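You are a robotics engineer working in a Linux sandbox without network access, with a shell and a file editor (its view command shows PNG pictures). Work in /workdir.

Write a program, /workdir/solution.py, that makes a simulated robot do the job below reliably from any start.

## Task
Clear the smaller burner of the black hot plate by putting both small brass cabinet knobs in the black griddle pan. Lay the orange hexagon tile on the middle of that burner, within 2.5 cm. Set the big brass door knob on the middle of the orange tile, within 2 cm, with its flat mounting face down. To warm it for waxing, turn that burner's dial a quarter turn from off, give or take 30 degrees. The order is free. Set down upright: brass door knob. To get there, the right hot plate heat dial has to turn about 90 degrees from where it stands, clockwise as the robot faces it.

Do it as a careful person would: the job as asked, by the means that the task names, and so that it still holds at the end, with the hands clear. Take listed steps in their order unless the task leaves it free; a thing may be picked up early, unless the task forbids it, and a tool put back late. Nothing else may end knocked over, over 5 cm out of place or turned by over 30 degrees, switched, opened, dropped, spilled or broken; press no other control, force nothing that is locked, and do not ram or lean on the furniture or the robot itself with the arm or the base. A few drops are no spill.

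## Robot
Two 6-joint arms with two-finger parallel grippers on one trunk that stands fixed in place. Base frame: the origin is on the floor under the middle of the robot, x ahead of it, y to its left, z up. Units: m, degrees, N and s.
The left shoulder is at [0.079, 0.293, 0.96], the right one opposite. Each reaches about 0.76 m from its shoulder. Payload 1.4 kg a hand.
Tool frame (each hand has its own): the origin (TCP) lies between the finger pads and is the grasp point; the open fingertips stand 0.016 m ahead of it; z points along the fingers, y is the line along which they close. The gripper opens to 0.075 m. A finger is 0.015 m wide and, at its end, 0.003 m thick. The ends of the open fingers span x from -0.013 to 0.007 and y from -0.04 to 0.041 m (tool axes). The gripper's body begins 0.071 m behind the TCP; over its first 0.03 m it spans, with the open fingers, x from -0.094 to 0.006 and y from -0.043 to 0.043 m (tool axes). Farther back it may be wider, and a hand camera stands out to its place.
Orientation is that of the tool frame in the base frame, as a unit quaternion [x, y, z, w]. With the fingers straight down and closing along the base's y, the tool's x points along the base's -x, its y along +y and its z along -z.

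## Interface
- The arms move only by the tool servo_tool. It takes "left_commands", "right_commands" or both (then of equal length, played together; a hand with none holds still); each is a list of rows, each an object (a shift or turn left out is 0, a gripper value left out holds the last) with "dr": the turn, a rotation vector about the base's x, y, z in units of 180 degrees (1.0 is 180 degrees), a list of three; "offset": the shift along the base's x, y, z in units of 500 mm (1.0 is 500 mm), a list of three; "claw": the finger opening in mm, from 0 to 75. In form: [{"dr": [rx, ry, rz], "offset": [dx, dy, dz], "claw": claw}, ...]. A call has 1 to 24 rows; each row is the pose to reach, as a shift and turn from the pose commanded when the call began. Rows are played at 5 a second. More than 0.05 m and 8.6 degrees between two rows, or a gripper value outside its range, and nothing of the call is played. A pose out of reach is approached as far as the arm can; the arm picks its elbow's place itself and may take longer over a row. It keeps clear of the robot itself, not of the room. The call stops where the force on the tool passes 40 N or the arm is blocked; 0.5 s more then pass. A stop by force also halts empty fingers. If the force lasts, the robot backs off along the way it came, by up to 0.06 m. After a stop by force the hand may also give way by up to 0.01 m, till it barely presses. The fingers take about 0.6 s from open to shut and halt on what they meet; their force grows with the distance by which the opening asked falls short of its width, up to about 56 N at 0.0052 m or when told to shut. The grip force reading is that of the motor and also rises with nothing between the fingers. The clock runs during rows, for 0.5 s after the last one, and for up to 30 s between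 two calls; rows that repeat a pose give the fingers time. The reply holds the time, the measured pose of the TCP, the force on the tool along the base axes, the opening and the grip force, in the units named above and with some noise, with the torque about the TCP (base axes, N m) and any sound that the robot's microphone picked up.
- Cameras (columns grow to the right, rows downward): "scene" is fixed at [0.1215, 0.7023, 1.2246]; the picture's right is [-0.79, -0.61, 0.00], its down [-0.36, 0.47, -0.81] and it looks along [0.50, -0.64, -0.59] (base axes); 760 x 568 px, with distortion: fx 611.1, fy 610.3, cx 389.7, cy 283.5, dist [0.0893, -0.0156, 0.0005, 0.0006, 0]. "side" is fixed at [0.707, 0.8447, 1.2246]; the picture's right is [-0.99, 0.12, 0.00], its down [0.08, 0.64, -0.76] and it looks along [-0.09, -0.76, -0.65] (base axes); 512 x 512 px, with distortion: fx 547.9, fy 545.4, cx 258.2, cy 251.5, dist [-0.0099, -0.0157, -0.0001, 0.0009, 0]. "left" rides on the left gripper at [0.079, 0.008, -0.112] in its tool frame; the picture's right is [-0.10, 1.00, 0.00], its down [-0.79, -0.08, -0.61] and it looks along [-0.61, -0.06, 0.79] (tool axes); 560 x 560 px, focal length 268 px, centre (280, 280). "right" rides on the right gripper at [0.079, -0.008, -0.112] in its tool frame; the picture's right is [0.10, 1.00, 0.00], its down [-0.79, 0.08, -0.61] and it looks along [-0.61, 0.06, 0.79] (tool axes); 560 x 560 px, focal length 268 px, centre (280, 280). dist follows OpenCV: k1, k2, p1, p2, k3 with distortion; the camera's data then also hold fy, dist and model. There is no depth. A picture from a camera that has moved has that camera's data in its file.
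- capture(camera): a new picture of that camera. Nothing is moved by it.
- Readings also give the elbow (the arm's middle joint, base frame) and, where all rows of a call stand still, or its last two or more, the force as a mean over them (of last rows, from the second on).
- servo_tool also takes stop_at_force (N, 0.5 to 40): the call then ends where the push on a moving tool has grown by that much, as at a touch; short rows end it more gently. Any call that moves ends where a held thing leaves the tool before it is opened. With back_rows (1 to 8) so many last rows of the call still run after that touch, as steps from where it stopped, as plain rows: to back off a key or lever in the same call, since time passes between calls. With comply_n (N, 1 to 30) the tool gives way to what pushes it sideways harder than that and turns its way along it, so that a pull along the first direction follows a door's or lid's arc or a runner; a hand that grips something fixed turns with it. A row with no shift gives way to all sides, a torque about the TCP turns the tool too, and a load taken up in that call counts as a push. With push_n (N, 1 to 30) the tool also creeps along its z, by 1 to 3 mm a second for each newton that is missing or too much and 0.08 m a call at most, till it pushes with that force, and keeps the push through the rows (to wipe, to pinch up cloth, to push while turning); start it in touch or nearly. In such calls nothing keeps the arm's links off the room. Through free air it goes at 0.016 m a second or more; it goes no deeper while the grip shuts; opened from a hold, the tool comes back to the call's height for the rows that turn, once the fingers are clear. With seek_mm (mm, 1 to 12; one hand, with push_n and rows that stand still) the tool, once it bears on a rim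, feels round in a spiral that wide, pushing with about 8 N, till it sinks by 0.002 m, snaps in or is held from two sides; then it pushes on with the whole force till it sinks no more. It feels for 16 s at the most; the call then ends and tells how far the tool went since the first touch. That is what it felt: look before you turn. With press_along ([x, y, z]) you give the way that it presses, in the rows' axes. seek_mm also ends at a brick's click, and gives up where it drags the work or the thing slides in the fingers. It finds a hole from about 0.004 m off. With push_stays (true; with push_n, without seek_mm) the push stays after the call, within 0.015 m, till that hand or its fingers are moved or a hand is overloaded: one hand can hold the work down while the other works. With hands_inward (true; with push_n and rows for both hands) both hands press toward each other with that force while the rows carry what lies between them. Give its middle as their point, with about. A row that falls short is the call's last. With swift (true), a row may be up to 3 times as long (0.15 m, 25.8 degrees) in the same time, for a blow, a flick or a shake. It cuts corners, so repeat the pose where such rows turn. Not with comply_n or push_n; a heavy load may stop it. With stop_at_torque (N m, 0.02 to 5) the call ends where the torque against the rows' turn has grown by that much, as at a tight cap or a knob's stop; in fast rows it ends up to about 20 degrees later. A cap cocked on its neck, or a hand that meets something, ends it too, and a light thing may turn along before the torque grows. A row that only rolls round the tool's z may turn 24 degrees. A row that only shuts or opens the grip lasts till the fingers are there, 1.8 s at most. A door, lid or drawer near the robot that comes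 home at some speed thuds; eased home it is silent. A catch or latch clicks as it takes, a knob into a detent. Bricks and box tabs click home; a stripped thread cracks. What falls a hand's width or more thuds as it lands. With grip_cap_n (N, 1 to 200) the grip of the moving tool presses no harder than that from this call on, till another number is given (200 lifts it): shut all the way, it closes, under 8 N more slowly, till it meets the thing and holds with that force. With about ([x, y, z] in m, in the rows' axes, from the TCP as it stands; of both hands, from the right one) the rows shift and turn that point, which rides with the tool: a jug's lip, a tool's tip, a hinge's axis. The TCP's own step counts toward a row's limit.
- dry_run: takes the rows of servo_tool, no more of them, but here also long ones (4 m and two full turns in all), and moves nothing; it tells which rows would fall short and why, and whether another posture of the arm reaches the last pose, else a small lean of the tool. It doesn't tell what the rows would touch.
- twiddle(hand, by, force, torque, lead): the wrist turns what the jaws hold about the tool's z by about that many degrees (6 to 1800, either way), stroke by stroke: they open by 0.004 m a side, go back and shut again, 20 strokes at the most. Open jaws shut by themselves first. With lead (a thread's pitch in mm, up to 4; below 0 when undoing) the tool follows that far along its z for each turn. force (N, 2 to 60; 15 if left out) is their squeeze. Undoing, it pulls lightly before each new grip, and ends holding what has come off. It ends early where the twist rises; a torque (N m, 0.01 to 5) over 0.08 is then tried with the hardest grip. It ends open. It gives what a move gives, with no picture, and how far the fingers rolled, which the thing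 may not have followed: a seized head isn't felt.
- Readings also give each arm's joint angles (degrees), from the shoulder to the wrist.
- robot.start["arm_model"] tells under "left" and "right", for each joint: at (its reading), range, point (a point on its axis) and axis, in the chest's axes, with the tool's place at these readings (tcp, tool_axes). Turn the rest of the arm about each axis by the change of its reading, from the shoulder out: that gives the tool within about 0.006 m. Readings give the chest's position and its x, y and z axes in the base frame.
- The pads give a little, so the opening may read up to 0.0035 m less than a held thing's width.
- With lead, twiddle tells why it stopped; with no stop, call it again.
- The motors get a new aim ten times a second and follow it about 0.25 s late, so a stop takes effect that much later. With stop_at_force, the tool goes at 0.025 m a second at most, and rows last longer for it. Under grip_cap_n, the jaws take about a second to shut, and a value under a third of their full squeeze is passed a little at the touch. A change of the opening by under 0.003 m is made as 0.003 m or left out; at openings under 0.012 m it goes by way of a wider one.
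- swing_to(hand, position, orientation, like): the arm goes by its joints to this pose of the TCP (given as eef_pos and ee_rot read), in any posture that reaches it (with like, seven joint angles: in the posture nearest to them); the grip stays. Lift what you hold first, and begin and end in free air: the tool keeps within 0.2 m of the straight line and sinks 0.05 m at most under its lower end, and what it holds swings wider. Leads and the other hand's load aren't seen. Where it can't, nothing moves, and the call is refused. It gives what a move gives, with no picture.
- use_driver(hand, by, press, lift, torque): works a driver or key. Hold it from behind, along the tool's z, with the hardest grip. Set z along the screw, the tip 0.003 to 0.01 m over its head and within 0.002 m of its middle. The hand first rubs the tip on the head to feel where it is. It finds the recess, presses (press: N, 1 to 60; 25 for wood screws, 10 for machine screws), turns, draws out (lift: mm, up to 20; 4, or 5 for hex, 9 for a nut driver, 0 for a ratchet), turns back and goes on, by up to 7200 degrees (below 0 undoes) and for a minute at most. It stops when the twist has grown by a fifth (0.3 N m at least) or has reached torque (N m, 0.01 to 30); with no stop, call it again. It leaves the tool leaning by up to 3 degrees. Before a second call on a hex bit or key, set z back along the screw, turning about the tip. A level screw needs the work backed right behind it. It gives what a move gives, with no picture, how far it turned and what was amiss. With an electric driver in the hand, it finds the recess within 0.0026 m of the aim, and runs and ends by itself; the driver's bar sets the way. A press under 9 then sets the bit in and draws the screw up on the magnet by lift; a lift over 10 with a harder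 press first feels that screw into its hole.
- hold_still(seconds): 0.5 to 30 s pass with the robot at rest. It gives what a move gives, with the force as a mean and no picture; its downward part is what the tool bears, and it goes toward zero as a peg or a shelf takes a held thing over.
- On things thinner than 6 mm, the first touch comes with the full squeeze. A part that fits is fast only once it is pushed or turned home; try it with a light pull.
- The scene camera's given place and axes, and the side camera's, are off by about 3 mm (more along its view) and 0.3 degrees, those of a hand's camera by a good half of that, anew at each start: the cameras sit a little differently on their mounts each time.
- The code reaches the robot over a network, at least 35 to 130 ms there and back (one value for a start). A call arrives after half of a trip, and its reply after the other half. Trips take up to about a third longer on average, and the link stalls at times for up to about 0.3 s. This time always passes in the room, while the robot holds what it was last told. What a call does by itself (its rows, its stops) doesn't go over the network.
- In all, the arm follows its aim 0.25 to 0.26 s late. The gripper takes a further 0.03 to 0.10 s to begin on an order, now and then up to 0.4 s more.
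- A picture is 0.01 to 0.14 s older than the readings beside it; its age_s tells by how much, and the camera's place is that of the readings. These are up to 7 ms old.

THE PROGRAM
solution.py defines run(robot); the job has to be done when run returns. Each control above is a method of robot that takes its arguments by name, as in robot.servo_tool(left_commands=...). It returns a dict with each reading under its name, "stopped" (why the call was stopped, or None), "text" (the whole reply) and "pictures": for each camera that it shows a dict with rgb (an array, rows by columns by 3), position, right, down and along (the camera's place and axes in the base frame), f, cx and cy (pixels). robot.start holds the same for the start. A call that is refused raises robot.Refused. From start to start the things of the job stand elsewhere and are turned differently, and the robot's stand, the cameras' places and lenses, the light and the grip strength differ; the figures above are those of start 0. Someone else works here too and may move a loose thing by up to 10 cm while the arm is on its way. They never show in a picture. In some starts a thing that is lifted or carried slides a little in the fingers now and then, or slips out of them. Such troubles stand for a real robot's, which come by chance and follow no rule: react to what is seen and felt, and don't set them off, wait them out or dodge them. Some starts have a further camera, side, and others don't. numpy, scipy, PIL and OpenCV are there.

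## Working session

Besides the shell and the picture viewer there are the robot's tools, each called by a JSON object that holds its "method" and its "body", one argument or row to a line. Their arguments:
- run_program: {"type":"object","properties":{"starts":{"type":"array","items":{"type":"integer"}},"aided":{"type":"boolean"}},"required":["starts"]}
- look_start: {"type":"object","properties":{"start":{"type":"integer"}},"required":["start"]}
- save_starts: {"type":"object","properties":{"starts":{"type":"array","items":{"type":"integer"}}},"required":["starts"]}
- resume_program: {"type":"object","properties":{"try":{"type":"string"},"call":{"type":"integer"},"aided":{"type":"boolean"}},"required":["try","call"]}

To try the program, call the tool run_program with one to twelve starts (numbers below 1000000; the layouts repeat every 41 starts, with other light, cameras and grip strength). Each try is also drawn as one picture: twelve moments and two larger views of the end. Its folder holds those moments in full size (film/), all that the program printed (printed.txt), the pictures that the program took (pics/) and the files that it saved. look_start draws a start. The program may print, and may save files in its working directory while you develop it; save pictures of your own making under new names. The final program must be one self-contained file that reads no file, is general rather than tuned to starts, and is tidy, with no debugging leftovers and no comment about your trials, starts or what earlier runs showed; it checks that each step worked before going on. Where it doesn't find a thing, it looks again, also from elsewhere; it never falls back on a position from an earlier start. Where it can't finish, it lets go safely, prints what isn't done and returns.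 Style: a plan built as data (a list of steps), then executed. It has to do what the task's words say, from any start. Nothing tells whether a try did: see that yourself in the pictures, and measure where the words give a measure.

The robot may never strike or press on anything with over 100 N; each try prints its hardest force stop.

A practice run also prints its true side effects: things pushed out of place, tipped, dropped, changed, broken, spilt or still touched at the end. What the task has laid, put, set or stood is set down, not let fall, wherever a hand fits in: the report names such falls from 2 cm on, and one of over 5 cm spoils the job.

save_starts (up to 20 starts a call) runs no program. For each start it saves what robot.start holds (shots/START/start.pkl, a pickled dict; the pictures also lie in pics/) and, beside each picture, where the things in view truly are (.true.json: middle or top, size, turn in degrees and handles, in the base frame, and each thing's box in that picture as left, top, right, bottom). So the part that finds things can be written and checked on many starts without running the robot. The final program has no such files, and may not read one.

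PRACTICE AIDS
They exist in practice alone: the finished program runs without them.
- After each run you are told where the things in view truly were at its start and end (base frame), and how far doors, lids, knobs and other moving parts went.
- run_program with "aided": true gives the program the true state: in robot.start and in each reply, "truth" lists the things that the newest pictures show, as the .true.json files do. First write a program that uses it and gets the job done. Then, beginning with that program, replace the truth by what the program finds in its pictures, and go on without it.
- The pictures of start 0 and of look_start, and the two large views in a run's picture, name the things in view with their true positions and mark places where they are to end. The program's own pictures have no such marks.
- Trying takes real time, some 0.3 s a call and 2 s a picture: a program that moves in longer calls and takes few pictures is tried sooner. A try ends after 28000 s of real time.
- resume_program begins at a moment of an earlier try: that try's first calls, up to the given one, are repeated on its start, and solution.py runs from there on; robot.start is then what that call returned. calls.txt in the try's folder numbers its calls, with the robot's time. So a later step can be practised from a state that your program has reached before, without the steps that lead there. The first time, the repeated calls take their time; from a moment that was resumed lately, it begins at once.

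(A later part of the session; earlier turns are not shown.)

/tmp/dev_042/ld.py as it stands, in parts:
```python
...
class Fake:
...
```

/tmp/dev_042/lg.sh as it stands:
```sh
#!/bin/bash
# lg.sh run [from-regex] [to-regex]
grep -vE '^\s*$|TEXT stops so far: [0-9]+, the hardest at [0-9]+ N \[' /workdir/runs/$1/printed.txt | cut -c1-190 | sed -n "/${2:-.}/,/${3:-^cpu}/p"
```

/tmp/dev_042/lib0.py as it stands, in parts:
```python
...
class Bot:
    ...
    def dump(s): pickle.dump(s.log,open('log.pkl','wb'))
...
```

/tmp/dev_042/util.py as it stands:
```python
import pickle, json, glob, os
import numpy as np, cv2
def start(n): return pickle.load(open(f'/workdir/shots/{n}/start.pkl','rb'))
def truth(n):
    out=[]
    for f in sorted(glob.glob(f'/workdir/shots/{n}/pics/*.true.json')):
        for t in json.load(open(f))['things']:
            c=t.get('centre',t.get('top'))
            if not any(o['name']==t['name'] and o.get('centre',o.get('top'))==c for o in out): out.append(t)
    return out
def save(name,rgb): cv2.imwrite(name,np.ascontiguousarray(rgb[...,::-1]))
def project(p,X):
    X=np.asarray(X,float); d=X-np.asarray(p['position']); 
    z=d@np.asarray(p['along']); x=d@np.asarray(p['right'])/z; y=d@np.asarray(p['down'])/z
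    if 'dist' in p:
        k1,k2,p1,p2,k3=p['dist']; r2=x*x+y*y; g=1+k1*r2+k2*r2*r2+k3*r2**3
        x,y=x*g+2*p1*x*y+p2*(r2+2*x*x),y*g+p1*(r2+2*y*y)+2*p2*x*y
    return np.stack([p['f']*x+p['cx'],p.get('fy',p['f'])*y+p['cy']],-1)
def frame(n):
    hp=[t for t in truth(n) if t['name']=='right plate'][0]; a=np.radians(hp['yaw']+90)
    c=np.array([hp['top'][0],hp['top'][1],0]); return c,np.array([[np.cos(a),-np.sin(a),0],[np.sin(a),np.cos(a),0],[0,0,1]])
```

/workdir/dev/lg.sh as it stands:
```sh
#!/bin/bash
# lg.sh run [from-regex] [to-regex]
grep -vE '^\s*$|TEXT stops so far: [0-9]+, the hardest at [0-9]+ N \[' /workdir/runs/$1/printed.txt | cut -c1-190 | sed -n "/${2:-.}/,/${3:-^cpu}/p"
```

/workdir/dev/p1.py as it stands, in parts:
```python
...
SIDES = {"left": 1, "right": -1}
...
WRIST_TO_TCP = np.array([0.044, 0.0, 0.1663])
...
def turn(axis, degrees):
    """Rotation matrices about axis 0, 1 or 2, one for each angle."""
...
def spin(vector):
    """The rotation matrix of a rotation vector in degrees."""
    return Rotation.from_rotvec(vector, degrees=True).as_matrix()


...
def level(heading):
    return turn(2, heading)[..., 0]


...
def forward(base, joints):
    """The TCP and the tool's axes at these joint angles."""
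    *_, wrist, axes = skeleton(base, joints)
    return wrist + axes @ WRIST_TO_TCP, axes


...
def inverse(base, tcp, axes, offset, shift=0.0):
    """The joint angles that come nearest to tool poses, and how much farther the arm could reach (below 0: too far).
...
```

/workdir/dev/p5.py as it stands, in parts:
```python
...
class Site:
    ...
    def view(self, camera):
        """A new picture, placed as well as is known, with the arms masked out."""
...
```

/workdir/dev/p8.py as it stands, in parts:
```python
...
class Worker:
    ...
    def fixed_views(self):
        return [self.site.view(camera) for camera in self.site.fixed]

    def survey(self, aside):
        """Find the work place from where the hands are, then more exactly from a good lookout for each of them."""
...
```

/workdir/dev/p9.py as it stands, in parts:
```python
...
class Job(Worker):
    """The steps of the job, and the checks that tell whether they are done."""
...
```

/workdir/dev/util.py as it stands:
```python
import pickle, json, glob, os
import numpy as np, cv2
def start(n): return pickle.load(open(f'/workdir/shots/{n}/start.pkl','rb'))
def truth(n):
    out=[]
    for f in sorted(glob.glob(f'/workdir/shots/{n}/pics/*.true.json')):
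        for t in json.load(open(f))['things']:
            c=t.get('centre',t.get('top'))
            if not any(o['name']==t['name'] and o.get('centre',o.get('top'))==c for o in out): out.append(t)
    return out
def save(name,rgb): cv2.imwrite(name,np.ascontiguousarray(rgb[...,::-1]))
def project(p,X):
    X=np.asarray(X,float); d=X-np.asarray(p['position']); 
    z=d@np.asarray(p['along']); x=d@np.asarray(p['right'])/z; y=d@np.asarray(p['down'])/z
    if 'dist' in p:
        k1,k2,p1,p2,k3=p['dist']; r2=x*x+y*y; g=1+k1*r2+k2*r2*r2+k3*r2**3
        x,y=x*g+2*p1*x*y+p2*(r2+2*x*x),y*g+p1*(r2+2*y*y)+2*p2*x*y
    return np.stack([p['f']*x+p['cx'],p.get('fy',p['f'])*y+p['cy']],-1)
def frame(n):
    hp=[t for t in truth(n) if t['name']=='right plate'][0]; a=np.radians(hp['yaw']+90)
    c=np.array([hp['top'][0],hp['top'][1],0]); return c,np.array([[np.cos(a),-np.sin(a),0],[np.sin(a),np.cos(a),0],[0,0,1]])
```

```bash
cd /workdir/dev && ls -lt | head -30; tail -n 40 t50.py t51.py t52.py; tail -40 ../runs/045_start17/solution.py; cut -c1-200 ../runs/045_start17/printed.txt | grep -v '^\s*$' | tail -30
```

```text
total 253636
-rw-r--r-- 1 agent agent      5655 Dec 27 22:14 wrap.py
-rw-r--r-- 1 agent agent     12355 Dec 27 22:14 p9.py
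-rw-r--r-- 1 agent agent     10553 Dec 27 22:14 p8.py
-rw-r--r-- 1 agent agent      9551 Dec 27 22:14 p4.py
-rw-r--r-- 1 agent agent      5734 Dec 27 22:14 p1.py
-rw-r--r-- 1 agent agent      3673 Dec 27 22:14 e.py
-rw-r--r-- 1 agent agent       462 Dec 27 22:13 o2.txt
-rw-r--r-- 1 agent agent       422 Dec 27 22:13 o1.txt
-rw-r--r-- 1 agent agent       409 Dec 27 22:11 t61.py
-rw-r--r-- 1 agent agent      1241 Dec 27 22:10 t60.py
-rw-r--r-- 1 agent agent      9394 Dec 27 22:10 p6.py
-rw-r--r-- 1 agent agent   1425784 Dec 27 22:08 c1.png
-rw-r--r-- 1 agent agent     17908 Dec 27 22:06 p7.py
-rw-r--r-- 1 agent agent     13788 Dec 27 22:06 p5.py
-rw-r--r-- 1 agent agent      1758 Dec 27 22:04 t52.py
-rw-r--r-- 1 agent agent     55357 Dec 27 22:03 str.pkl
-rw-r--r-- 1 agent agent      1692 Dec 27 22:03 t51.py
-rw-r--r-- 1 agent agent       504 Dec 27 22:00 t50.py
-rw-r--r-- 1 agent agent      2190 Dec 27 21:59 t49.py
-rw-r--r-- 1 agent agent      8083 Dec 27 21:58 fingM.pkl
-rw-r--r-- 1 agent agent      2754 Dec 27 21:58 t48.py
-rw-r--r-- 1 agent agent 239736521 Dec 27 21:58 fing.pkl
-rw-r--r-- 1 agent agent      1790 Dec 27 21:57 t47.py
-rw-r--r-- 1 agent agent       722 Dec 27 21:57 t46.py
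-rw-r--r-- 1 agent agent       773 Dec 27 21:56 t45.py
-rw-r--r-- 1 agent agent      1289 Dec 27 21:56 t44.py
-rw-r--r-- 1 agent agent      1360 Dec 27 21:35 t22.py
-rw-r--r-- 1 agent agent     14592 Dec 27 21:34 st97.pkl
-rw-r--r-- 1 agent agent     14592 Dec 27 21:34 st120.pkl
==> t50.py <==
exec(open('ld.py').read())
import pickle
M,E=pickle.load(open('fingM.pkl','rb')); D=[]
for n in range(60):
    r=Fake(n); arms={s:Arm(r,s) for s in SIDES}; site=Site(r,arms)
    for i,c in enumerate(SIDES):
        t=time.time(); site.view(c); t=time.time()-t; s=site.mount_scores[c]; m=MOUNT_SHIFTS[s.argmax()]*1e3; d=m-E[42+2*n+i][:3]; D.append(d)
        if abs(d).max()>1.2: print(n,c,m,E[42+2*n+i][:3],s.max().round(1),round(t,2))
print(np.mean(D,0).round(2).tolist(),np.std(D,0).round(2).tolist())

==> t51.py <==
exec(open('ld.py').read())
import pickle
rows=[]
for d in sorted(glob.glob('../runs/045_*')):
    vals,ms,out=pickle.load(open(d+'/o.pkl','rb')); last=None
    for side,bend,reps,p in out:
        class R: start=dict(reps[side],pictures={'left':0,'right':0})
        arms={s:Arm(R,s) for s in SIDES}
        for s,a in arms.items(): a.reply=reps[s]
        site=Site(R,arms); site.adopt(vals.copy(),FIRST_SPREAD*0.05,[]); site.mount_scores=dict(ms); site.check_mount=lambda *a:0
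        v=site.view(side,dict(pictures={side:p})); arm=arms[side]; tcp,ax=arm.pose()
        scr=[site.solids()[name] for name in ("plate","pan","pan rim")]
        L={k:m[in_sight(site.point(m[:,:3],k),v.eye,scr)] for k,m in LANDMARKS.items()}
        def draw(view,T):
            rot=spin(T[:,3:]); eye=tcp+T[:,:3]+rot@(v.eye-tcp); axes=rot@v.axes
            return np.concatenate([trace(L[k],np.tile(site.pose(k),(len(T),1)),view,eye[:,None],axes) for k in L],1)
        S=np.diag([.01]*3+[1.]*3)**2; u=level(arm.read_joints()[0])
        best=max([fit_edges([v],draw,np.zeros(6),S,np.r_[dx*u+dz*Z,0,0,0],(8,6,4,2.5,2,2)) for dx in(-.012,-.006,0) for dz in (-.005,0,.005)],key=lambda f:f[2])
        P=turn(2,arm.read_joints()[0]); q=arm.read_joints()
        if last!=side: print(d[8:],side,'shift',(arm.base-arm.read_base)@P*1e3); last=side
        post=arm.posture(tcp+best[0][:3],spin(best[0][3:])@ax)[0]
        print('  ',q[1:4],'model',arm.posture(tcp,ax)[0][1:4],'true',post[1:4],'d',best[0][:3]@P*1e3,best[0][3:]@P,'sd',np.sqrt(np.diag(best[1]))[:3]*1e3,round(best[2]),best[3])
        rows.append((d,side,q,arm.base-arm.read_base,arm.offset,best[0],best[1]))
pickle.dump(rows,open('str.pkl','wb'))

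==> t52.py <==
exec(open('ld.py').read())
import pickle
from scipy.optimize import least_squares
rows=pickle.load(open('str.pkl','rb')); G={}
for r in rows: G.setdefault((r[0][8:],r[1]),[]).append(r)
def jac(q):
    t,a=forward(0,q); T,A=forward(0,q+1e-3*np.eye(6)); return np.c_[T-t,np.radians(spin_between(a,A))].T/np.radians(1e-3)
def dls(q,sh,off,lam,w):
    J=jac(q)*np.r_[1,1,1,w,w,w][:,None]; return forward(0,q+off+np.degrees(J.T@np.linalg.solve(J@J.T+lam**2*np.eye(6),np.r_[sh,0,0,0])))
def closed(q,sh,off,lam,w):
    j=q+off; _,e,wr,*_=skeleton(0,j); s=skeleton(0,j)[0]; u=(wr-s)/np.linalg.norm(wr-s); k=sh@u/0.129*57.3**2; b=q[2]
    jb=np.hypot(j[2],w*k*b/(b*b+(lam*500)**2)); return forward(sh,j+(jb-j[2])*np.array([0,-.49,1,-.51,0,0]))
def none(q,sh,off,lam,w): return forward(sh,q+off)
for name,f,x0 in (('none',none,[.01,1]),('dls',dls,[.012,.3]),('closed',closed,[.01,1])):
  def res(x,show=False):
    out=[]
    for i,(k,rs) in enumerate(G.items()):
        R=[]
        for d,side,q,sh,off,m,C in rs[:9]:
            if np.sqrt(C[0,0])>.002 or q[2]<(11 if name=='dls' else 57.3*np.sqrt(abs(sh@level(q[0]))/.129)*1.05): continue
            t0,a0=forward(sh,q+off); t,a=f(q,sh+x[2+i]*level(q[0]),off,*x[:2]); P=turn(2,q[0])
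            R.append(np.r_[q[2],((t0+m[:3]-t)@P*1e3)[[0,2]],(spin_between(a,spin(m[3:])@a0)@P)[1]*3])
        R=np.array(R); b=R[:,1:].mean(0); out.append((R[:,1:]-b).ravel()); out.append(b[:1]/2); out.append([x[2+i]/.003])
        if show: print(k,'%.1f'%(x[2+i]*1e3),b,' '.join('%d:%.1f/%.1f'%(r[0],r[1]-b[0],r[2]-b[1]) for r in R))
    return np.concatenate(out)
  s=least_squares(res,np.r_[x0,np.zeros(8)],x_scale=[.01,.3]+[.002]*8,loss='soft_l1'); print(name,s.x[:2].round(4).tolist(),round(np.std(s.fun),2)); res(s.x,True)


def run(robot):
    """Work on the first step of the plan that is not done, look at the result, and so on till all are done."""
    job = Job(robot)
    tries_left = {step: step.tries for step in PLAN}
    if any(attempt(Job.survey, job, aside) for aside in (0, 30, -30)):
        went_well = True
        while True:
            attempt(Job.look_around, job, not went_well)
            if all(step.done(job) for step in PLAN):
                attempt(finish, job)
            step = next((step for step in PLAN if not step.done(job)), None)
            if step is None or not tries_left[step]:
                break
            tries_left[step] -= 1
            print(f"Next: {step.aim}")
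            went_well = attempt(step.action, job)
    if job.working:
        attempt(finish, job)
    undone = [step.aim for step in PLAN if not step.done(job)]
    print("Not done: " + "; ".join(undone) if undone else "The job is done.")

import pickle
def run(robot):
    job=Job(robot); job.survey(0); site=job.site; out=[]
    print('values',site.values.round(4).tolist())
    for arm in job.arms:
        print(arm.side,'base',(arm.base-arm.read_base).round(4),'off',arm.offset.round(1),'mount',MOUNT_SHIFTS[site.mount_scores[arm.side].argmax()])
        if job.working not in (None,arm): job.park(job.working)
        job.working=arm; arm.within_reach=lambda j:j
        target=site.point([0,0.16 if arm.side=='left' else -0.02,0]); sw=heading_of(target-arm.read_base)
        try:
          for bend in (85,65,50,38,29,22,17,13,10,7.5,17,38):
            lift=90-bend*0.49; q=np.array([sw,lift,bend,174-lift-bend-WRIST_KINK,0,0])
            arm.swing(q+arm.offset,learn=False)
            p=robot.capture(camera=arm.side)['pictures'][arm.side]
            out.append((arm.side,bend,{s:{k:v for k,v in a.reply.items() if k not in('pictures','arm_model','truth')} for s,a in site.arms.items()},p))
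        except Trouble as t: print(bend,t)
    pickle.dump((site.values,site.mount_scores,out),open('o.pkl','wb'))
values [0.6406, 0.0149, 0.4406, -0.173, 0.6215, 0.255, 0.3998, -0.3999, -0.1077, 0.0019, -0.0011, -0.001, -0.0594, -0.1192, 0.3526, 0.0007, 0.0011, -0.0003, 0.0498, -0.1327, -0.3079, 0.0346, -0.0248, 
left base [-0.0137  0.0059  0.0042] off [ 0.  -0.   0.3 -3.9  0.3 -4.5] mount [-0.0016 -0.0008  0.0018]
38 the left arm was stopped: stopped in row 3 (left hand): the arm was blocked; the commanded pose is now the measured one
right base [-0.0057 -0.0001  0.0039] off [ 0.  -0.   0.5 -2.3  0.9  1.2] mount [ 0.     -0.002  -0.0018]
```

```bash
cd /workdir/dev && rm -f fing.pkl; OMP_NUM_THREADS=1 python - <<'E'
exec(open('ld.py').read())
import pickle
rows=pickle.load(open('str.pkl','rb')); last=None
for d,side,q,sh,off,m,C in rows:
    P=turn(2,q[0])
    if (d,side)!=last: print(d[8:],side,'shift',sh@P*1e3,'off',off); last=(d,side)
    t0,a0=forward(sh,q+off); t=t0+m[:3]; a=spin(m[3:])@a0; post,sp=inverse(0,t,a,np.array([0,9,0,0,0,0.]))
    w=t-a@WRIST_TO_TCP; 
    print('   read',q[1:4],'true',post[1:4],'d',m[:3]@P*1e3,'sd',np.sqrt(np.diag(C))[0].round(4)*1e3,'tcp dist true %.1f read %.1f'%(np.linalg.norm(t-.02*level(q[0]))*1e3,np.linalg.norm(forward(0,q)[0]-.02*level(q[0]))*1e3))
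E
```

```text
045_start103 left shift [16.4  6.6 -0.3] off [-0.   0.1  0.5  3.3 -0.8 -0.8]
   read [48.1 85.6 26.8] true [50.9 80.8 32.8] d [ 0.  -3.9 -0.4] sd 1.5 tcp dist true 431.6 read 432.5
   read [57.9 65.5 36.5] true [61.1 59.7 43. ] d [-0.4 -3.8  0.4] sd 1.4 tcp dist true 480.5 read 482.1
   read [65.3 50.4 44.2] true [69.5 42.5 51.9] d [-0.6 -3.5  0.9] sd 1.3 tcp dist true 509.2 read 511.1
   read [70.9 39.  49.9] true [76.2 28.8 58.8] d [-1.5 -3.5  1.1] sd 1.3 tcp dist true 526.4 read 528.9
   read [75.2 30.5 54. ] true [82.5 16.2 65. ] d [-2.4 -3.4  1.1] sd 1.3 tcp dist true 536.9 read 540.1
   read [78.4 24.4 57.3] true [87.2  7.  69.9] d [-4.3 -3.6  1. ] sd 1.3 tcp dist true 540.5 read 545.2
   read [80.6 19.7 59.8] true [87.1  7.  70.1] d [-6.7 -3.8  1.2] sd 1.3 tcp dist true 541.6 read 548.5
   read [81.7 17.1 61.2] true [86.9  7.  70.1] d [-8.9 -3.4  1.4] sd 1.3 tcp dist true 541.1 read 549.9
   read [83.1 13.8 63. ] true [86.8  7.  70.4] d [-13.3  -3.    1. ] sd 1.3 tcp dist true 538.8 read 551.2
   read [84.9 14.4 64.4] true [87.  10.8 69.9] d [-13.8  -3.7   1. ] sd 1.3 tcp dist true 531.2 read 544.2
045_start103 right shift [ 8.5 -3.8  1.8] off [ 0.   0.   0.4  1.2  0.5 -1.4]
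   read [49.4 84.  27.2] true [50.4 81.8 30.1] d [-0.9 -3.3 -0. ] sd 1.0 tcp dist true 437.3 read 438.2
   read [58.9 64.2 37.3] true [60.1 61.6 40.3] d [-1.  -2.1  0.4] sd 1.4 tcp dist true 483.2 read 484.3
   read [66.5 49.  44.9] true [67.9 46.1 47.9] d [-1.4 -0.5  0.4] sd 1.5 tcp dist true 512.2 read 513.5
   read [72.2 37.3 50.8] true [74.4 32.6 55.1] d [-1.4 -0.7  1.8] sd 1.6 tcp dist true 529.2 read 531.0
   read [76.6 28.3 55.4] true [79.4 22.3 60.4] d [-1.9 -0.1  2.3] sd 1.7 tcp dist true 538.9 read 541.3
   read [80.4 20.3 59.5] true [84.5 11.6 65.9] d [-2.6 -0.5  2.2] sd 1.6 tcp dist true 545.4 read 548.0
   read [82.6 15.9 61.7] true [86.8  7.  68.3] d [-3.3 -0.5  2.4] sd 1.6 tcp dist true 547.7 read 551.0
   read [84.7 11.7 63.8] true [86.8  7.  68.3] d [-4.5 -0.5  2.7] sd 1.6 tcp dist true 548.8 read 553.3
   read [86.6  7.8 65.9] true [86.8  7.  68.4] d [-7.2 -0.5  2.5] sd 1.6 tcp dist true 547.5 read 554.2
   read [87.6  5.7 66.9] true [86.8  7.  68.2] d [-8.9 -0.5  2.3] sd 1.7 tcp dist true 546.9 read 555.0
   read [83.1 16.2 62.2] true [86.8  7.  68.3] d [ 2.  -8.4  7.1] sd 2.6 tcp dist true 547.6 read 548.3
   read [72.2 37.4 50.7] true [74.4 33.1 54.8] d [-2.4 -0.4  0.4] sd 1.6 tcp dist true 529.1 read 531.1
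045_start17 left shift [-14.6   2.8   4.2] off [ 0.  -0.   0.3 -4.1  0.3 -4.5]
   read [48.9 84.5 27.3] true [45.8 89.8 21.3] d [ 0.1 -2.9  0.7] sd 1.2 tcp dist true 434.4 read 435.6
   read [59.  64.  37.8] true [55.4 70.4 31.1] d [ 0.3 -2.5  0.7] sd 1.3 tcp dist true 482.4 read 483.2
   read [66.1 49.2 45.3] true [62.  56.9 38. ] d [ 0.3 -2.7  0.6] sd 1.1 tcp dist true 510.7 read 511.2
   read [72.  36.8 51.6] true [66.5 47.4 42.7] d [-1.  -3.1  0.3] sd 1.1 tcp dist true 528.2 read 529.5
   read [76.5 27.  56.6] true [69.3 41.2 45.7] d [-2.4 -2.8 -0.1] sd 1.1 tcp dist true 538.1 read 540.4
   read [80.4 19.9 60.5] true [71.4 37.4 47.8] d [-2.  -2.8  1.6] sd 1.1 tcp dist true 542.7 read 545.2
   read [83.6 14.3 63.5] true [71.8 37.  47.9] d [-3.  -3.3  4.3] sd 1.1 tcp dist true 543.5 read 548.0
   read [86.4 10.7 65.8] true [72.1 37.8 47.6] d [-2.6 -3.3  7.8] sd 1.1 tcp dist true 542.3 read 547.8
   read [90.2  5.9 68.6] true [78.2 26.9 55.3] d [ 4.5 -7.2 13.4] sd 2.1 tcp dist true 546.1 read 547.8
   read [89.9  5.4 67.8] true [71.2 43.3 45.2] d [-21.8  -2.2   1. ] sd 1.0 tcp dist true 533.0 read 552.1
   read [81.7 16.3 61.2] true [70.9 38.1 46.9] d [-9.4  1.2 -0.9] sd 3.3 tcp dist true 543.7 read 552.0
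045_start17 right shift [-5.2  2.5  3.9] off [ 0.  -0.   0.4 -2.2  0.9  1.2]
   read [49.  84.1 26.8] true [47.6 86.5 24. ] d [-0.7  0.6 -0.9] sd 0.9 tcp dist true 439.2 read 439.2
   read [58.8 64.6 36.8] true [57.2 67.3 33.9] d [-0.2  0.3 -0.2] sd 1.2 tcp dist true 484.9 read 484.6
   read [66.1 49.9 44. ] true [64.  54.  40.2] d [-1.4 -1.  -0.8] sd 1.4 tcp dist true 513.3 read 513.7
   read [72.  37.5 50.6] true [69.4 42.4 46.6] d [-1.2  0.7  0.5] sd 1.5 tcp dist true 530.6 read 531.1
   read [77.  27.4 55.7] true [73.9 33.3 51.2] d [-1.   1.2  0.1] sd 1.5 tcp dist true 542.7 read 542.8
   read [80.5 20.1 59.5] true [77.2 26.5 54.9] d [-0.7  2.1  0.4] sd 1.5 tcp dist true 548.8 read 548.6
   read [83.1 14.7 62.3] true [78.8 23.1 56.7] d [-1.1  3.2  0.8] sd 1.6 tcp dist true 551.5 read 551.7
   read [85.5 10.  64.6] true [79.8 21.3 57.4] d [-2.   2.4  0.2] sd 1.6 tcp dist true 553.5 read 554.2
   read [85.9  9.  65.3] true [79.7 21.2 57.7] d [-2.5  2.3  0.3] sd 1.6 tcp dist true 552.7 read 553.8
   read [87.2  6.3 66.6] true [80.7 19.2 58.7] d [-1.7  3.2  0.4] sd 1.6 tcp dist true 554.4 read 554.8
   read [81.8 16.  60.9] true [73.  34.9 49.8] d [-16.3  -5.3  -5.3] sd 3.5 tcp dist true 542.7 read 553.9
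   read [72.1 38.4 50.5] true [69.3 46.3 45.6] d [-15.   -0.8  -9.6] sd 1.4 tcp dist true 520.8 read 528.6
045_start20 left shift [-0.1 -7.7  1. ] off [-0.   0.   0.4 -1.3 -2.5  3.5]
   read [48.2 85.2 27.2] true [48.1 86.  25.5] d [-0.3 -2.  -1.3] sd 1.2 tcp dist true 435.8 read 432.8
   read [58.1 64.9 37.5] true [57.8 65.8 35.9] d [-0.1 -2.8  0. ] sd 1.3 tcp dist true 483.2 read 480.7
   read [65.7 49.6 45.3] true [65.4 50.5 43.8] d [ 0.  -3.1  0.2] sd 1.2 tcp dist true 512.4 read 509.7
   read [71.5 37.6 51.3] true [71.  38.8 49.7] d [-0.4 -3.5  0.4] sd 1.2 tcp dist true 530.5 read 528.1
   read [75.8 28.9 55.7] true [75.4 30.1 54.2] d [-0.4 -3.8  0.4] sd 1.2 tcp dist true 540.8 read 538.3
   read [79.1 22.1 59.3] true [78.7 23.1 57.9] d [-0.2 -3.7  0.6] sd 1.1 tcp dist true 546.6 read 543.9
   read [81.7 17.  61.8] true [81.2 18.2 60.3] d [-0.2 -3.6  0.7] sd 1.2 tcp dist true 550.6 read 547.8
   read [84.2 11.8 64.5] true [83.6 13.3 62.9] d [-0.4 -3.5  0.7] sd 1.2 tcp dist true 553.0 read 550.3
   read [85.7  8.8 66. ] true [85.2 10.  64.6] d [-0.1 -3.7  0.7] sd 1.2 tcp dist true 554.5 read 551.5
   read [86.6  6.9 66.9] true [86.1  8.2 65.3] d [-0.  -3.9  0.4] sd 1.2 tcp dist true 555.6 read 552.3
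   read [82.  16.8 61.5] true [81.5 18.3 59.9] d [-0.8 -3.5 -0.3] sd 1.1 tcp dist true 552.1 read 549.5
   read [71.5 37.8 50.9] true [71.2 38.7 49.5] d [-0.6 -3.3 -0.3] sd 1.2 tcp dist true 531.5 read 529.0
045_start20 right shift [14.5 -7.2  0.6] off [0.  0.1 0.5 3.1 1.2 0.3]
   read [48.6 84.9 27.1] true [51.3 79.9 33.3] d [ 1.3 -0.9 -0. ] sd 1.8 tcp dist true 433.6 read 434.5
   read [58.  65.4 37. ] true [61.4 58.9 44.1] d [ 1.4 -0.6  0.9] sd 1.5 tcp dist true 479.4 read 480.6
   read [65.4 50.4 44.6] true [69.4 42.7 52.1] d [ 0.2 -0.5  0.5] sd 1.2 tcp dist true 507.7 read 509.5
   read [71.3 38.3 50.5] true [76.2 28.8 58.8] d [-1.2 -0.2  0.5] sd 1.2 tcp dist true 526.1 read 528.9
   read [75.8 29.3 55.1] true [82.2 16.8 65. ] d [-2.6 -0.6  0.2] sd 1.2 tcp dist true 535.7 read 539.4
   read [79.4 22.5 59. ] true [87.4  7.  70.6] d [-6.  -0.2 -1. ] sd 1.2 tcp dist true 537.8 read 543.9
   read [81.9 17.4 61.6] true [87.7  7.  70.8] d [-11.3   0.1  -2.6] sd 1.2 tcp dist true 537.5 read 547.5
   read [83.4 12.9 63.1] true [85.9  8.7 68.8] d [-13.    0.1  -0.3] sd 1.1 tcp dist true 540.6 read 553.1
   read [84.8 12.9 64.4] true [86.4 10.1 69.5] d [-13.2   0.7   1. ] sd 1.2 tcp dist true 534.7 read 547.9
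045_start5 left shift [-0.1  6.2  3.7] off [-0.  -0.   0.4 -0.7  1.2  0.1]
   read [48.3 85.2 26.5] true [47.6 85.7 26.2] d [ 0.6 -2.3  0.7] sd 1.2 tcp dist true 434.4 read 435.4
   read [57.9 65.7 36.6] true [57.2 66.3 36.5] d [-0.3 -2.5  1.2] sd 1.2 tcp dist true 479.1 read 480.9
   read [65.3 50.6 44.2] true [64.7 50.9 44.3] d [-0.  -2.6  1.7] sd 1.1 tcp dist true 508.7 read 510.3
   read [71.1 38.7 50.3] true [70.4 39.3 50.3] d [-0.2 -2.4  2. ] sd 1.2 tcp dist true 526.6 read 528.3
   read [75.1 30.6 54.4] true [74.5 31.2 54.4] d [-0.3 -2.2  1.6] sd 1.2 tcp dist true 536.7 read 538.2
   read [78.6 23.7 57.8] true [78.  24.2 57.8] d [-0.4 -2.2  1.6] sd 1.1 tcp dist true 543.8 read 545.3
   read [80.9 18.8 60.4] true [80.2 19.5 60.3] d [-0.4 -2.1  1.9] sd 1.1 tcp dist true 547.0 read 548.5
   read [82.5 15.6 62. ] true [81.3 17.3 61.4] d [-1.  -2.1  1.9] sd 1.1 tcp dist true 548.7 read 550.6
   read [83.8 13.  63.3] true [83.3 13.3 63.5] d [-0.4 -2.4  1.5] sd 1.2 tcp dist true 550.9 read 552.1
   read [84.4 11.8 63.9] true [84.1 11.8 64.2] d [-0.3 -2.2  1.5] sd 1.2 tcp dist true 551.5 read 552.6
   read [81.6 17.6 61. ] true [81.5 17.8 61.2] d [-1.3 -1.7 -0.8] sd 1.1 tcp dist true 548.3 read 549.4
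   read [71.6 38.  50.6] true [71.1 38.4 50.8] d [-0.6 -2.2  1.4] sd 1.2 tcp dist true 527.7 read 529.5
045_start5 right shift [ 10.1 -12.3   1.9] off [ 0.   0.   0.4  2.4 -1.3 -0.2]
   read [48.6 84.9 26.9] true [50.4 80.8 32.5] d [2.  0.5 1.4] sd 1.3 tcp dist true 432.4 read 435.3
   read [58.2 65.2 37.2] true [60.3 60.7 42.8] d [ 1.  -0.7  1.1] sd 1.2 tcp dist true 477.3 read 480.6
   read [65.5 50.4 44.6] true [67.  47.4 48.8] d [-2.  -0.   0.5] sd 1.7 tcp dist true 504.0 read 509.5
   read [71.4 38.2 50.8] true [73.1 34.7 55.3] d [-2.7 -0.4  0.9] sd 1.6 tcp dist true 521.9 read 528.0
   read [75.7 29.6 55.1] true [78.6 23.6 61.1] d [-2.9 -2.3  1.1] sd 1.7 tcp dist true 532.3 read 538.5
   read [79.3 22.1 59. ] true [82.5 15.6 65.5] d [-5.6 -2.5  0.3] sd 1.7 tcp dist true 536.9 read 545.0
   read [81.7 17.7 61.5] true [83.4 14.5 66.1] d [-7.7 -1.7  0.3] sd 1.6 tcp dist true 537.2 read 547.1
   read [83.9 13.3 63.8] true [83.1 15.3 66.1] d [-12.8  -1.8  -0.4] sd 1.7 tcp dist true 535.2 read 549.3
   read [85.4  9.2 65.1] true [81.3 17.8 64.1] d [-16.5  -2.1  -0. ] sd 1.7 tcp dist true 536.6 read 554.1
   read [86.4 12.  66.4] true [84.  17.  66.8] d [-12.5  -0.7   0.7] sd 1.9 tcp dist true 527.9 read 542.2
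```

```bash
cd /workdir/dev && cat > t62.py <<'E'
from ld import *
rows=[]
for n in range(41):
    r=Fake(n); j=Job(r); S=j.site; fixed=j.fixed_views(); hands=[S.view(s) for s in SIDES]
    ok=S.survey(fixed,hands); rows.append(S.values.copy())
import pickle; pickle.dump(rows,open('vals41.pkl','wb'))
E
(OMP_NUM_THREADS=1 python t62.py > o1.txt 2>&1 &); ./lg.sh 046_start28 'Next: the tile drawn' 'Next: the door' | head -60;  ./lg.sh 046_start4 'Next: the tile drawn' 'Next: the dial' | grep -v 'grip\|settle' | head -60
```

```text
Next: the tile drawn over an edge
   [62] travel right c2.3 h-46 p75 i60 err [ 0.6 -1.3  1.6]
   [63] aim tile e[-1.3 -0.4  0.4] shift [-0.1 -2.5  0.6] off [-0.   0.2  0.2 -1.7 -0.9  3.6]
   [66] settle [ 0.4 -0.3  1.1] sag [ 0.  -0.2  0.1  0.1 -0.   0.2]
too high -0.9
      [71] TRUE hexagon floor tile [0.181, -0.49, 0.493] 133.0 0
   [73] observe ri sc si tile e[-0.5 -1.6  0.3] door e[-0.9 -1.6  0. ] firs e[ 0.1 -0.  -0. ] seco e[ 0.1  0.2 -0. ] box [ 0.2 -2.3] 2
Next: the tile on the burner
   [75] travel right c2.1 h-88 p18 i0 err [-1.1  0.4 -1.6]
Trouble: the tile is no longer where it was
   [77] grip [75.] 0.0748 err [-0.9  0.3 -1.2] F [-0.1, 0.2, -1.6]
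   [78] travel right c0.2 h-32 p80 i321 err [-1.1  0.3  0.7]
   [79] update 0.50 True [-0.2  0.2  0.4 -2.1 -0.6  3.8]
   [81] observe ri sc si tile e[-0.9 -2.5  0.3] door e[-0.2 -2.7  0. ] firs e[ 0.6 -0.5 -0. ] seco e[ 0.6  0.5 -0. ] box [ 0.5 -2.5] 0
Next: the tile on the burner
   [82] travel right c1.7 h-90 p18 i0 err [-2.1  0.4 -2. ]
Trouble: the tile is no longer where it was
   [84] grip [75.] 0.0748 err [-0.5  0.4 -1.6] F [-1.6, 0.8, -2.8]
   [85] travel right c0.2 h-32 p80 i321 err [ 1.6 -1.6  1.5]
   [86] update 0.49 True [-0.2  0.2  0.4 -2.1 -0.7  3.8]
   [88] observe ri sc si tile e[-0.9 -2.5  0.3] door e[-0.5 -3.1  0. ] firs e[ 0.6 -0.5 -0. ] seco e[ 0.3  0.1 -0. ] box [ 0.5 -2.5] 0
Next: the tile on the burner
   [89] travel right c1.7 h-90 p18 i0 err [-2.4 -0.2 -2.7]
Trouble: the tile is no longer where it was
   [91] grip [75.] 0.0748 err [-2.2 -0.4 -1.3] F [-0.3, 0.3, -2.9]
   [92] travel right c0.2 h-32 p80 i321 err [ 2.4 -3.5  0.8]
   [93] update 0.49 True [-0.2  0.2  0.4 -2.2 -0.7  3.8]
   [95] observe ri sc si tile e[-0.5 -2.2  0.3] door e[-0.1 -2.8  0. ] firs e[ 0.6 -0.5 -0. ] seco e[ 0.6  0.4 -0. ] box [-0.5 -2.2] 0
Next: the tile on the burner
   [96] travel right c2.4 h-90 p18 i0 err [-2.3 -0.2 -0.5]
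   [97] aim tile e[-0.5 -2.2  0.3] shift [ 1.2 -0.1  1.1] off [-0.1  0.2  0.  -2.9 -0.5  4.1]
   [99] settle [-0.1  0.4  0.2] sag [ 0.1 -0.4  0.4 -0.5  0.2 -0.2]
   [101] settle [ 0.2 -0.4 -0.1] sag [-0.2 -0.3  0.2 -1.2 -0.2 -0.7]
   [103] grip [  0. 200.] 0.0065 err [7.1 0.  0.7] F [0.0, -0.3, -0.4]
   [104] took tile [-17.    0.   32.6] w 0.0062 err [ 5.1 -0.9  2. ]
   [106] travel right c0.3 h-41 p31 i33 err [-2.5 -0.8 -2.9]
      [107] TRUE hexagon floor tile [0.465, -0.45, 0.555] -175.0 32
   [109] held [-17.    0.   32.6] -> [-16.5  -0.   37.1] turn [-0.  0.  0.] before e[-3.6  0.4  2.3] after e[ 0.2  0.1 -0.1] w 0.0062
   [110] travel right c0.3 h-41 p31 i33 err [-0.8 -0.1 -0.3]
   [110] settle [0.8 0.1 0.3] sag [ 0.1 -0.1 -0.3 -0.2  0.3  0.3]
      [115] TRUE hexagon floor tile [0.468, -0.443, 0.518] -180.0 0
   [117] observe ri sc si tile e[-0.4 -0.3  0.5] door e[-1.5 -1.4  0. ] firs e[-0.1  0.2 -0. ] seco e[-0.2  0.4 -0. ] box [-0.5 -2.2] 0
Next: the door knob upright on the tile's middle
Next: the tile drawn over an edge
   [67] travel left c0.1 h10 p90 i12 err [-2.9  0.2  0.2]
   [68] travel right c4.1 h0 p75 i20 err [-2.5 -0.6 -1. ]
Trouble: the tile is no longer where it was
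   [71] travel right c0.0 h19 p70 i312 err [-1.4  1.5  0.3]
   [72] update 0.50 True [ 0.3  0.1 -0.2  0.3  0.3 -3.9]
   [74] observe ri sc si tile e[ 1.3 -2.2 -0.9] door e[ 0.7 -1.9  0. ] firs e[ 0.7 -0.8 -0. ] seco e[-0.3 -1.  -0. ] box [-0.7 -3.2] -3
Next: the tile drawn over an edge
   [75] travel right c1.8 h-3 p75 i60 err [-0.1  0.  -2.9]
   [76] aim tile e[ 1.5 -1.7 -0.9] shift [-0.9  1.  -0.4] off [ 0.5  0.1  0.   0.3 -0.1 -3.7]
too high 0.3
      [82] TRUE hexagon floor tile [0.423, -0.269, 0.493] 179.0 0
   [84] observe ri sc si tile e[ 0.9 -0.6 -1. ] door e[ 0.9 -8.3  0. ] firs e[ 1.3 -1.7 -0. ] seco e[-0.2 -1.5 -0. ] box [-1.1 -1.5] 1
Next: the tile on the burner
   [85] travel right c2.1 h46 p18 i337 err [-3.  -0.1 -1.1]
   [86] aim tile e[ 1.6 -0.3 -0.8] shift [ 1.6 -1.8  2.1] off [ 0.1 -0.1 -0.2  0.2  0.  -3.8]
   [91] took tile [-27.3   0.   28.6] w 0.0065 err [0.7 0.2 0.3]
   [93] travel right c0.1 h27 p31 i63 err [0.2 0.7 2.4]
      [94] TRUE hexagon floor tile [0.597, -0.036, 0.562] 155.0 31
   [96] held [-27.3   0.   28.6] -> [-34.3   0.   33.1] turn [ 0. -0. -0.] before e[-3.6  2.   1.1] after e[ 3.  -2.5 -1.3] w 0.0065
   [97] travel right c0.1 h27 p31 i63 err [-1.9 -0.5 -3. ]
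      [104] TRUE hexagon floor tile [0.593, -0.03, 0.518] 160.0 0
   [106] observe ri sc si tile e[ 0.9 -2.4  0.5] door e[  2.1 -10.5   0. ] firs e[ 1.5 -1.4 -0. ] seco e[-0.  -1.7 -0. ] box [-0.4 -1.1] 1
Next: the door knob upright on the tile's middle
   [107] travel right c0.0 h9 p56 i0 err [3.3 1.9 1. ]
   [108] aim door knob e[  2.  -10.3   0. ] shift [-1.8  9.4 -0.2] off [ 0.3  0.1  0.3  0.2  0.1 -3.9]
Trouble: the door knob is no longer where it was
   [114] travel right c0.0 h18 p70 i312 err [0.9 0.8 2. ]
   [115] update 0.59 True [ 0.1  0.1  0.1 -0.1  0.4 -3.9]
   [117] observe ri sc si tile e[ 0.8 -3.   0.5] door e[ 0.4 -1.7  0. ] firs e[ 1.  -0.6 -0. ] seco e[-0.  -0.8 -0. ] box [-0.5 -0.8] 1
Next: the door knob upright on the tile's middle
   [118] travel right c0.0 h10 p56 i0 err [-2.4 -0.3 -1.4]
   [119] aim door knob e[ 0.4 -1.6  0. ] shift [-0.6  1.5 -0.3] off [ 0.3  0.1  0.2  0.1  0.3 -3.9]
   [121] aim door knob e[ 0.5 -1.5  0. ] shift [-0.4  1.  -0.4] off [ 0.2  0.2  0.2 -0.   0.3 -3.9]
   [130] took door knob [ 2.5  0.  14.2] w 0.0608 err [-1.8 -1.2 -0.6]
   [131] travel right c0.0 h27 p56 i0 err [0.5 2.  3.8]
      [132] TRUE brass door knob [0.595, -0.034, 0.582] -148.0 0
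   [132] held [ 2.5  0.  14.2] -> [ 2.2 -0.  13.3] turn [ 0. -3.  0.] before e[-1.2  0.4 -1.3] after e[-1.5  0.3 -0.5] w 0.0608
      [140] TRUE brass door knob [0.594, -0.031, 0.554] -148.0 0
   [142] observe ri sc si tile e[ 0.5 -0.9  0.5] door e[-0.  -2.4 -0. ] firs e[ 1.1  0.1 -0. ] seco e[ 0.1 -0.2 -0. ] box [-0.4 -0.6] 1
Next: the dial a quarter turn from off
```

```bash
cd /workdir/dev && ls ../runs/046_start28/v0[6-9]* ../runs/046_start4/v0[6-9]* ../runs/046_start4/v1[01]*; python - <<'E'
import cv2,numpy as np
fs=['046_start28/v076.jpg','046_start28/v097.jpg','046_start4/v069.jpg','046_start4/v076.jpg','046_start4/v082.jpg','046_start4/v110.jpg']
a=[cv2.imread('/workdir/runs/'+f) for f in fs]
a=[cv2.resize(i,(520,520)) if i is not None else np.zeros((520,520,3),np.uint8) for i in a]
cv2.imwrite('c1.png',np.vstack([np.hstack(a[:3]),np.hstack(a[3:])]))
E
```

```text
../runs/046_start28/v063.jpg
../runs/046_start28/v071.jpg
../runs/046_start28/v076.jpg
../runs/046_start28/v079.jpg
../runs/046_start28/v083.jpg
../runs/046_start28/v086.jpg
../runs/046_start28/v090.jpg
../runs/046_start28/v093.jpg
../runs/046_start28/v097.jpg
../runs/046_start4/v064.jpg
../runs/046_start4/v069.jpg
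../runs/046_start4/v072.jpg
../runs/046_start4/v076.jpg
../runs/046_start4/v082.jpg
../runs/046_start4/v086.jpg
../runs/046_start4/v094.jpg
../runs/046_start4/v104.jpg
../runs/046_start4/v108.jpg
../runs/046_start4/v110.jpg
../runs/046_start4/v115.jpg
../runs/046_start4/v119.jpg
```

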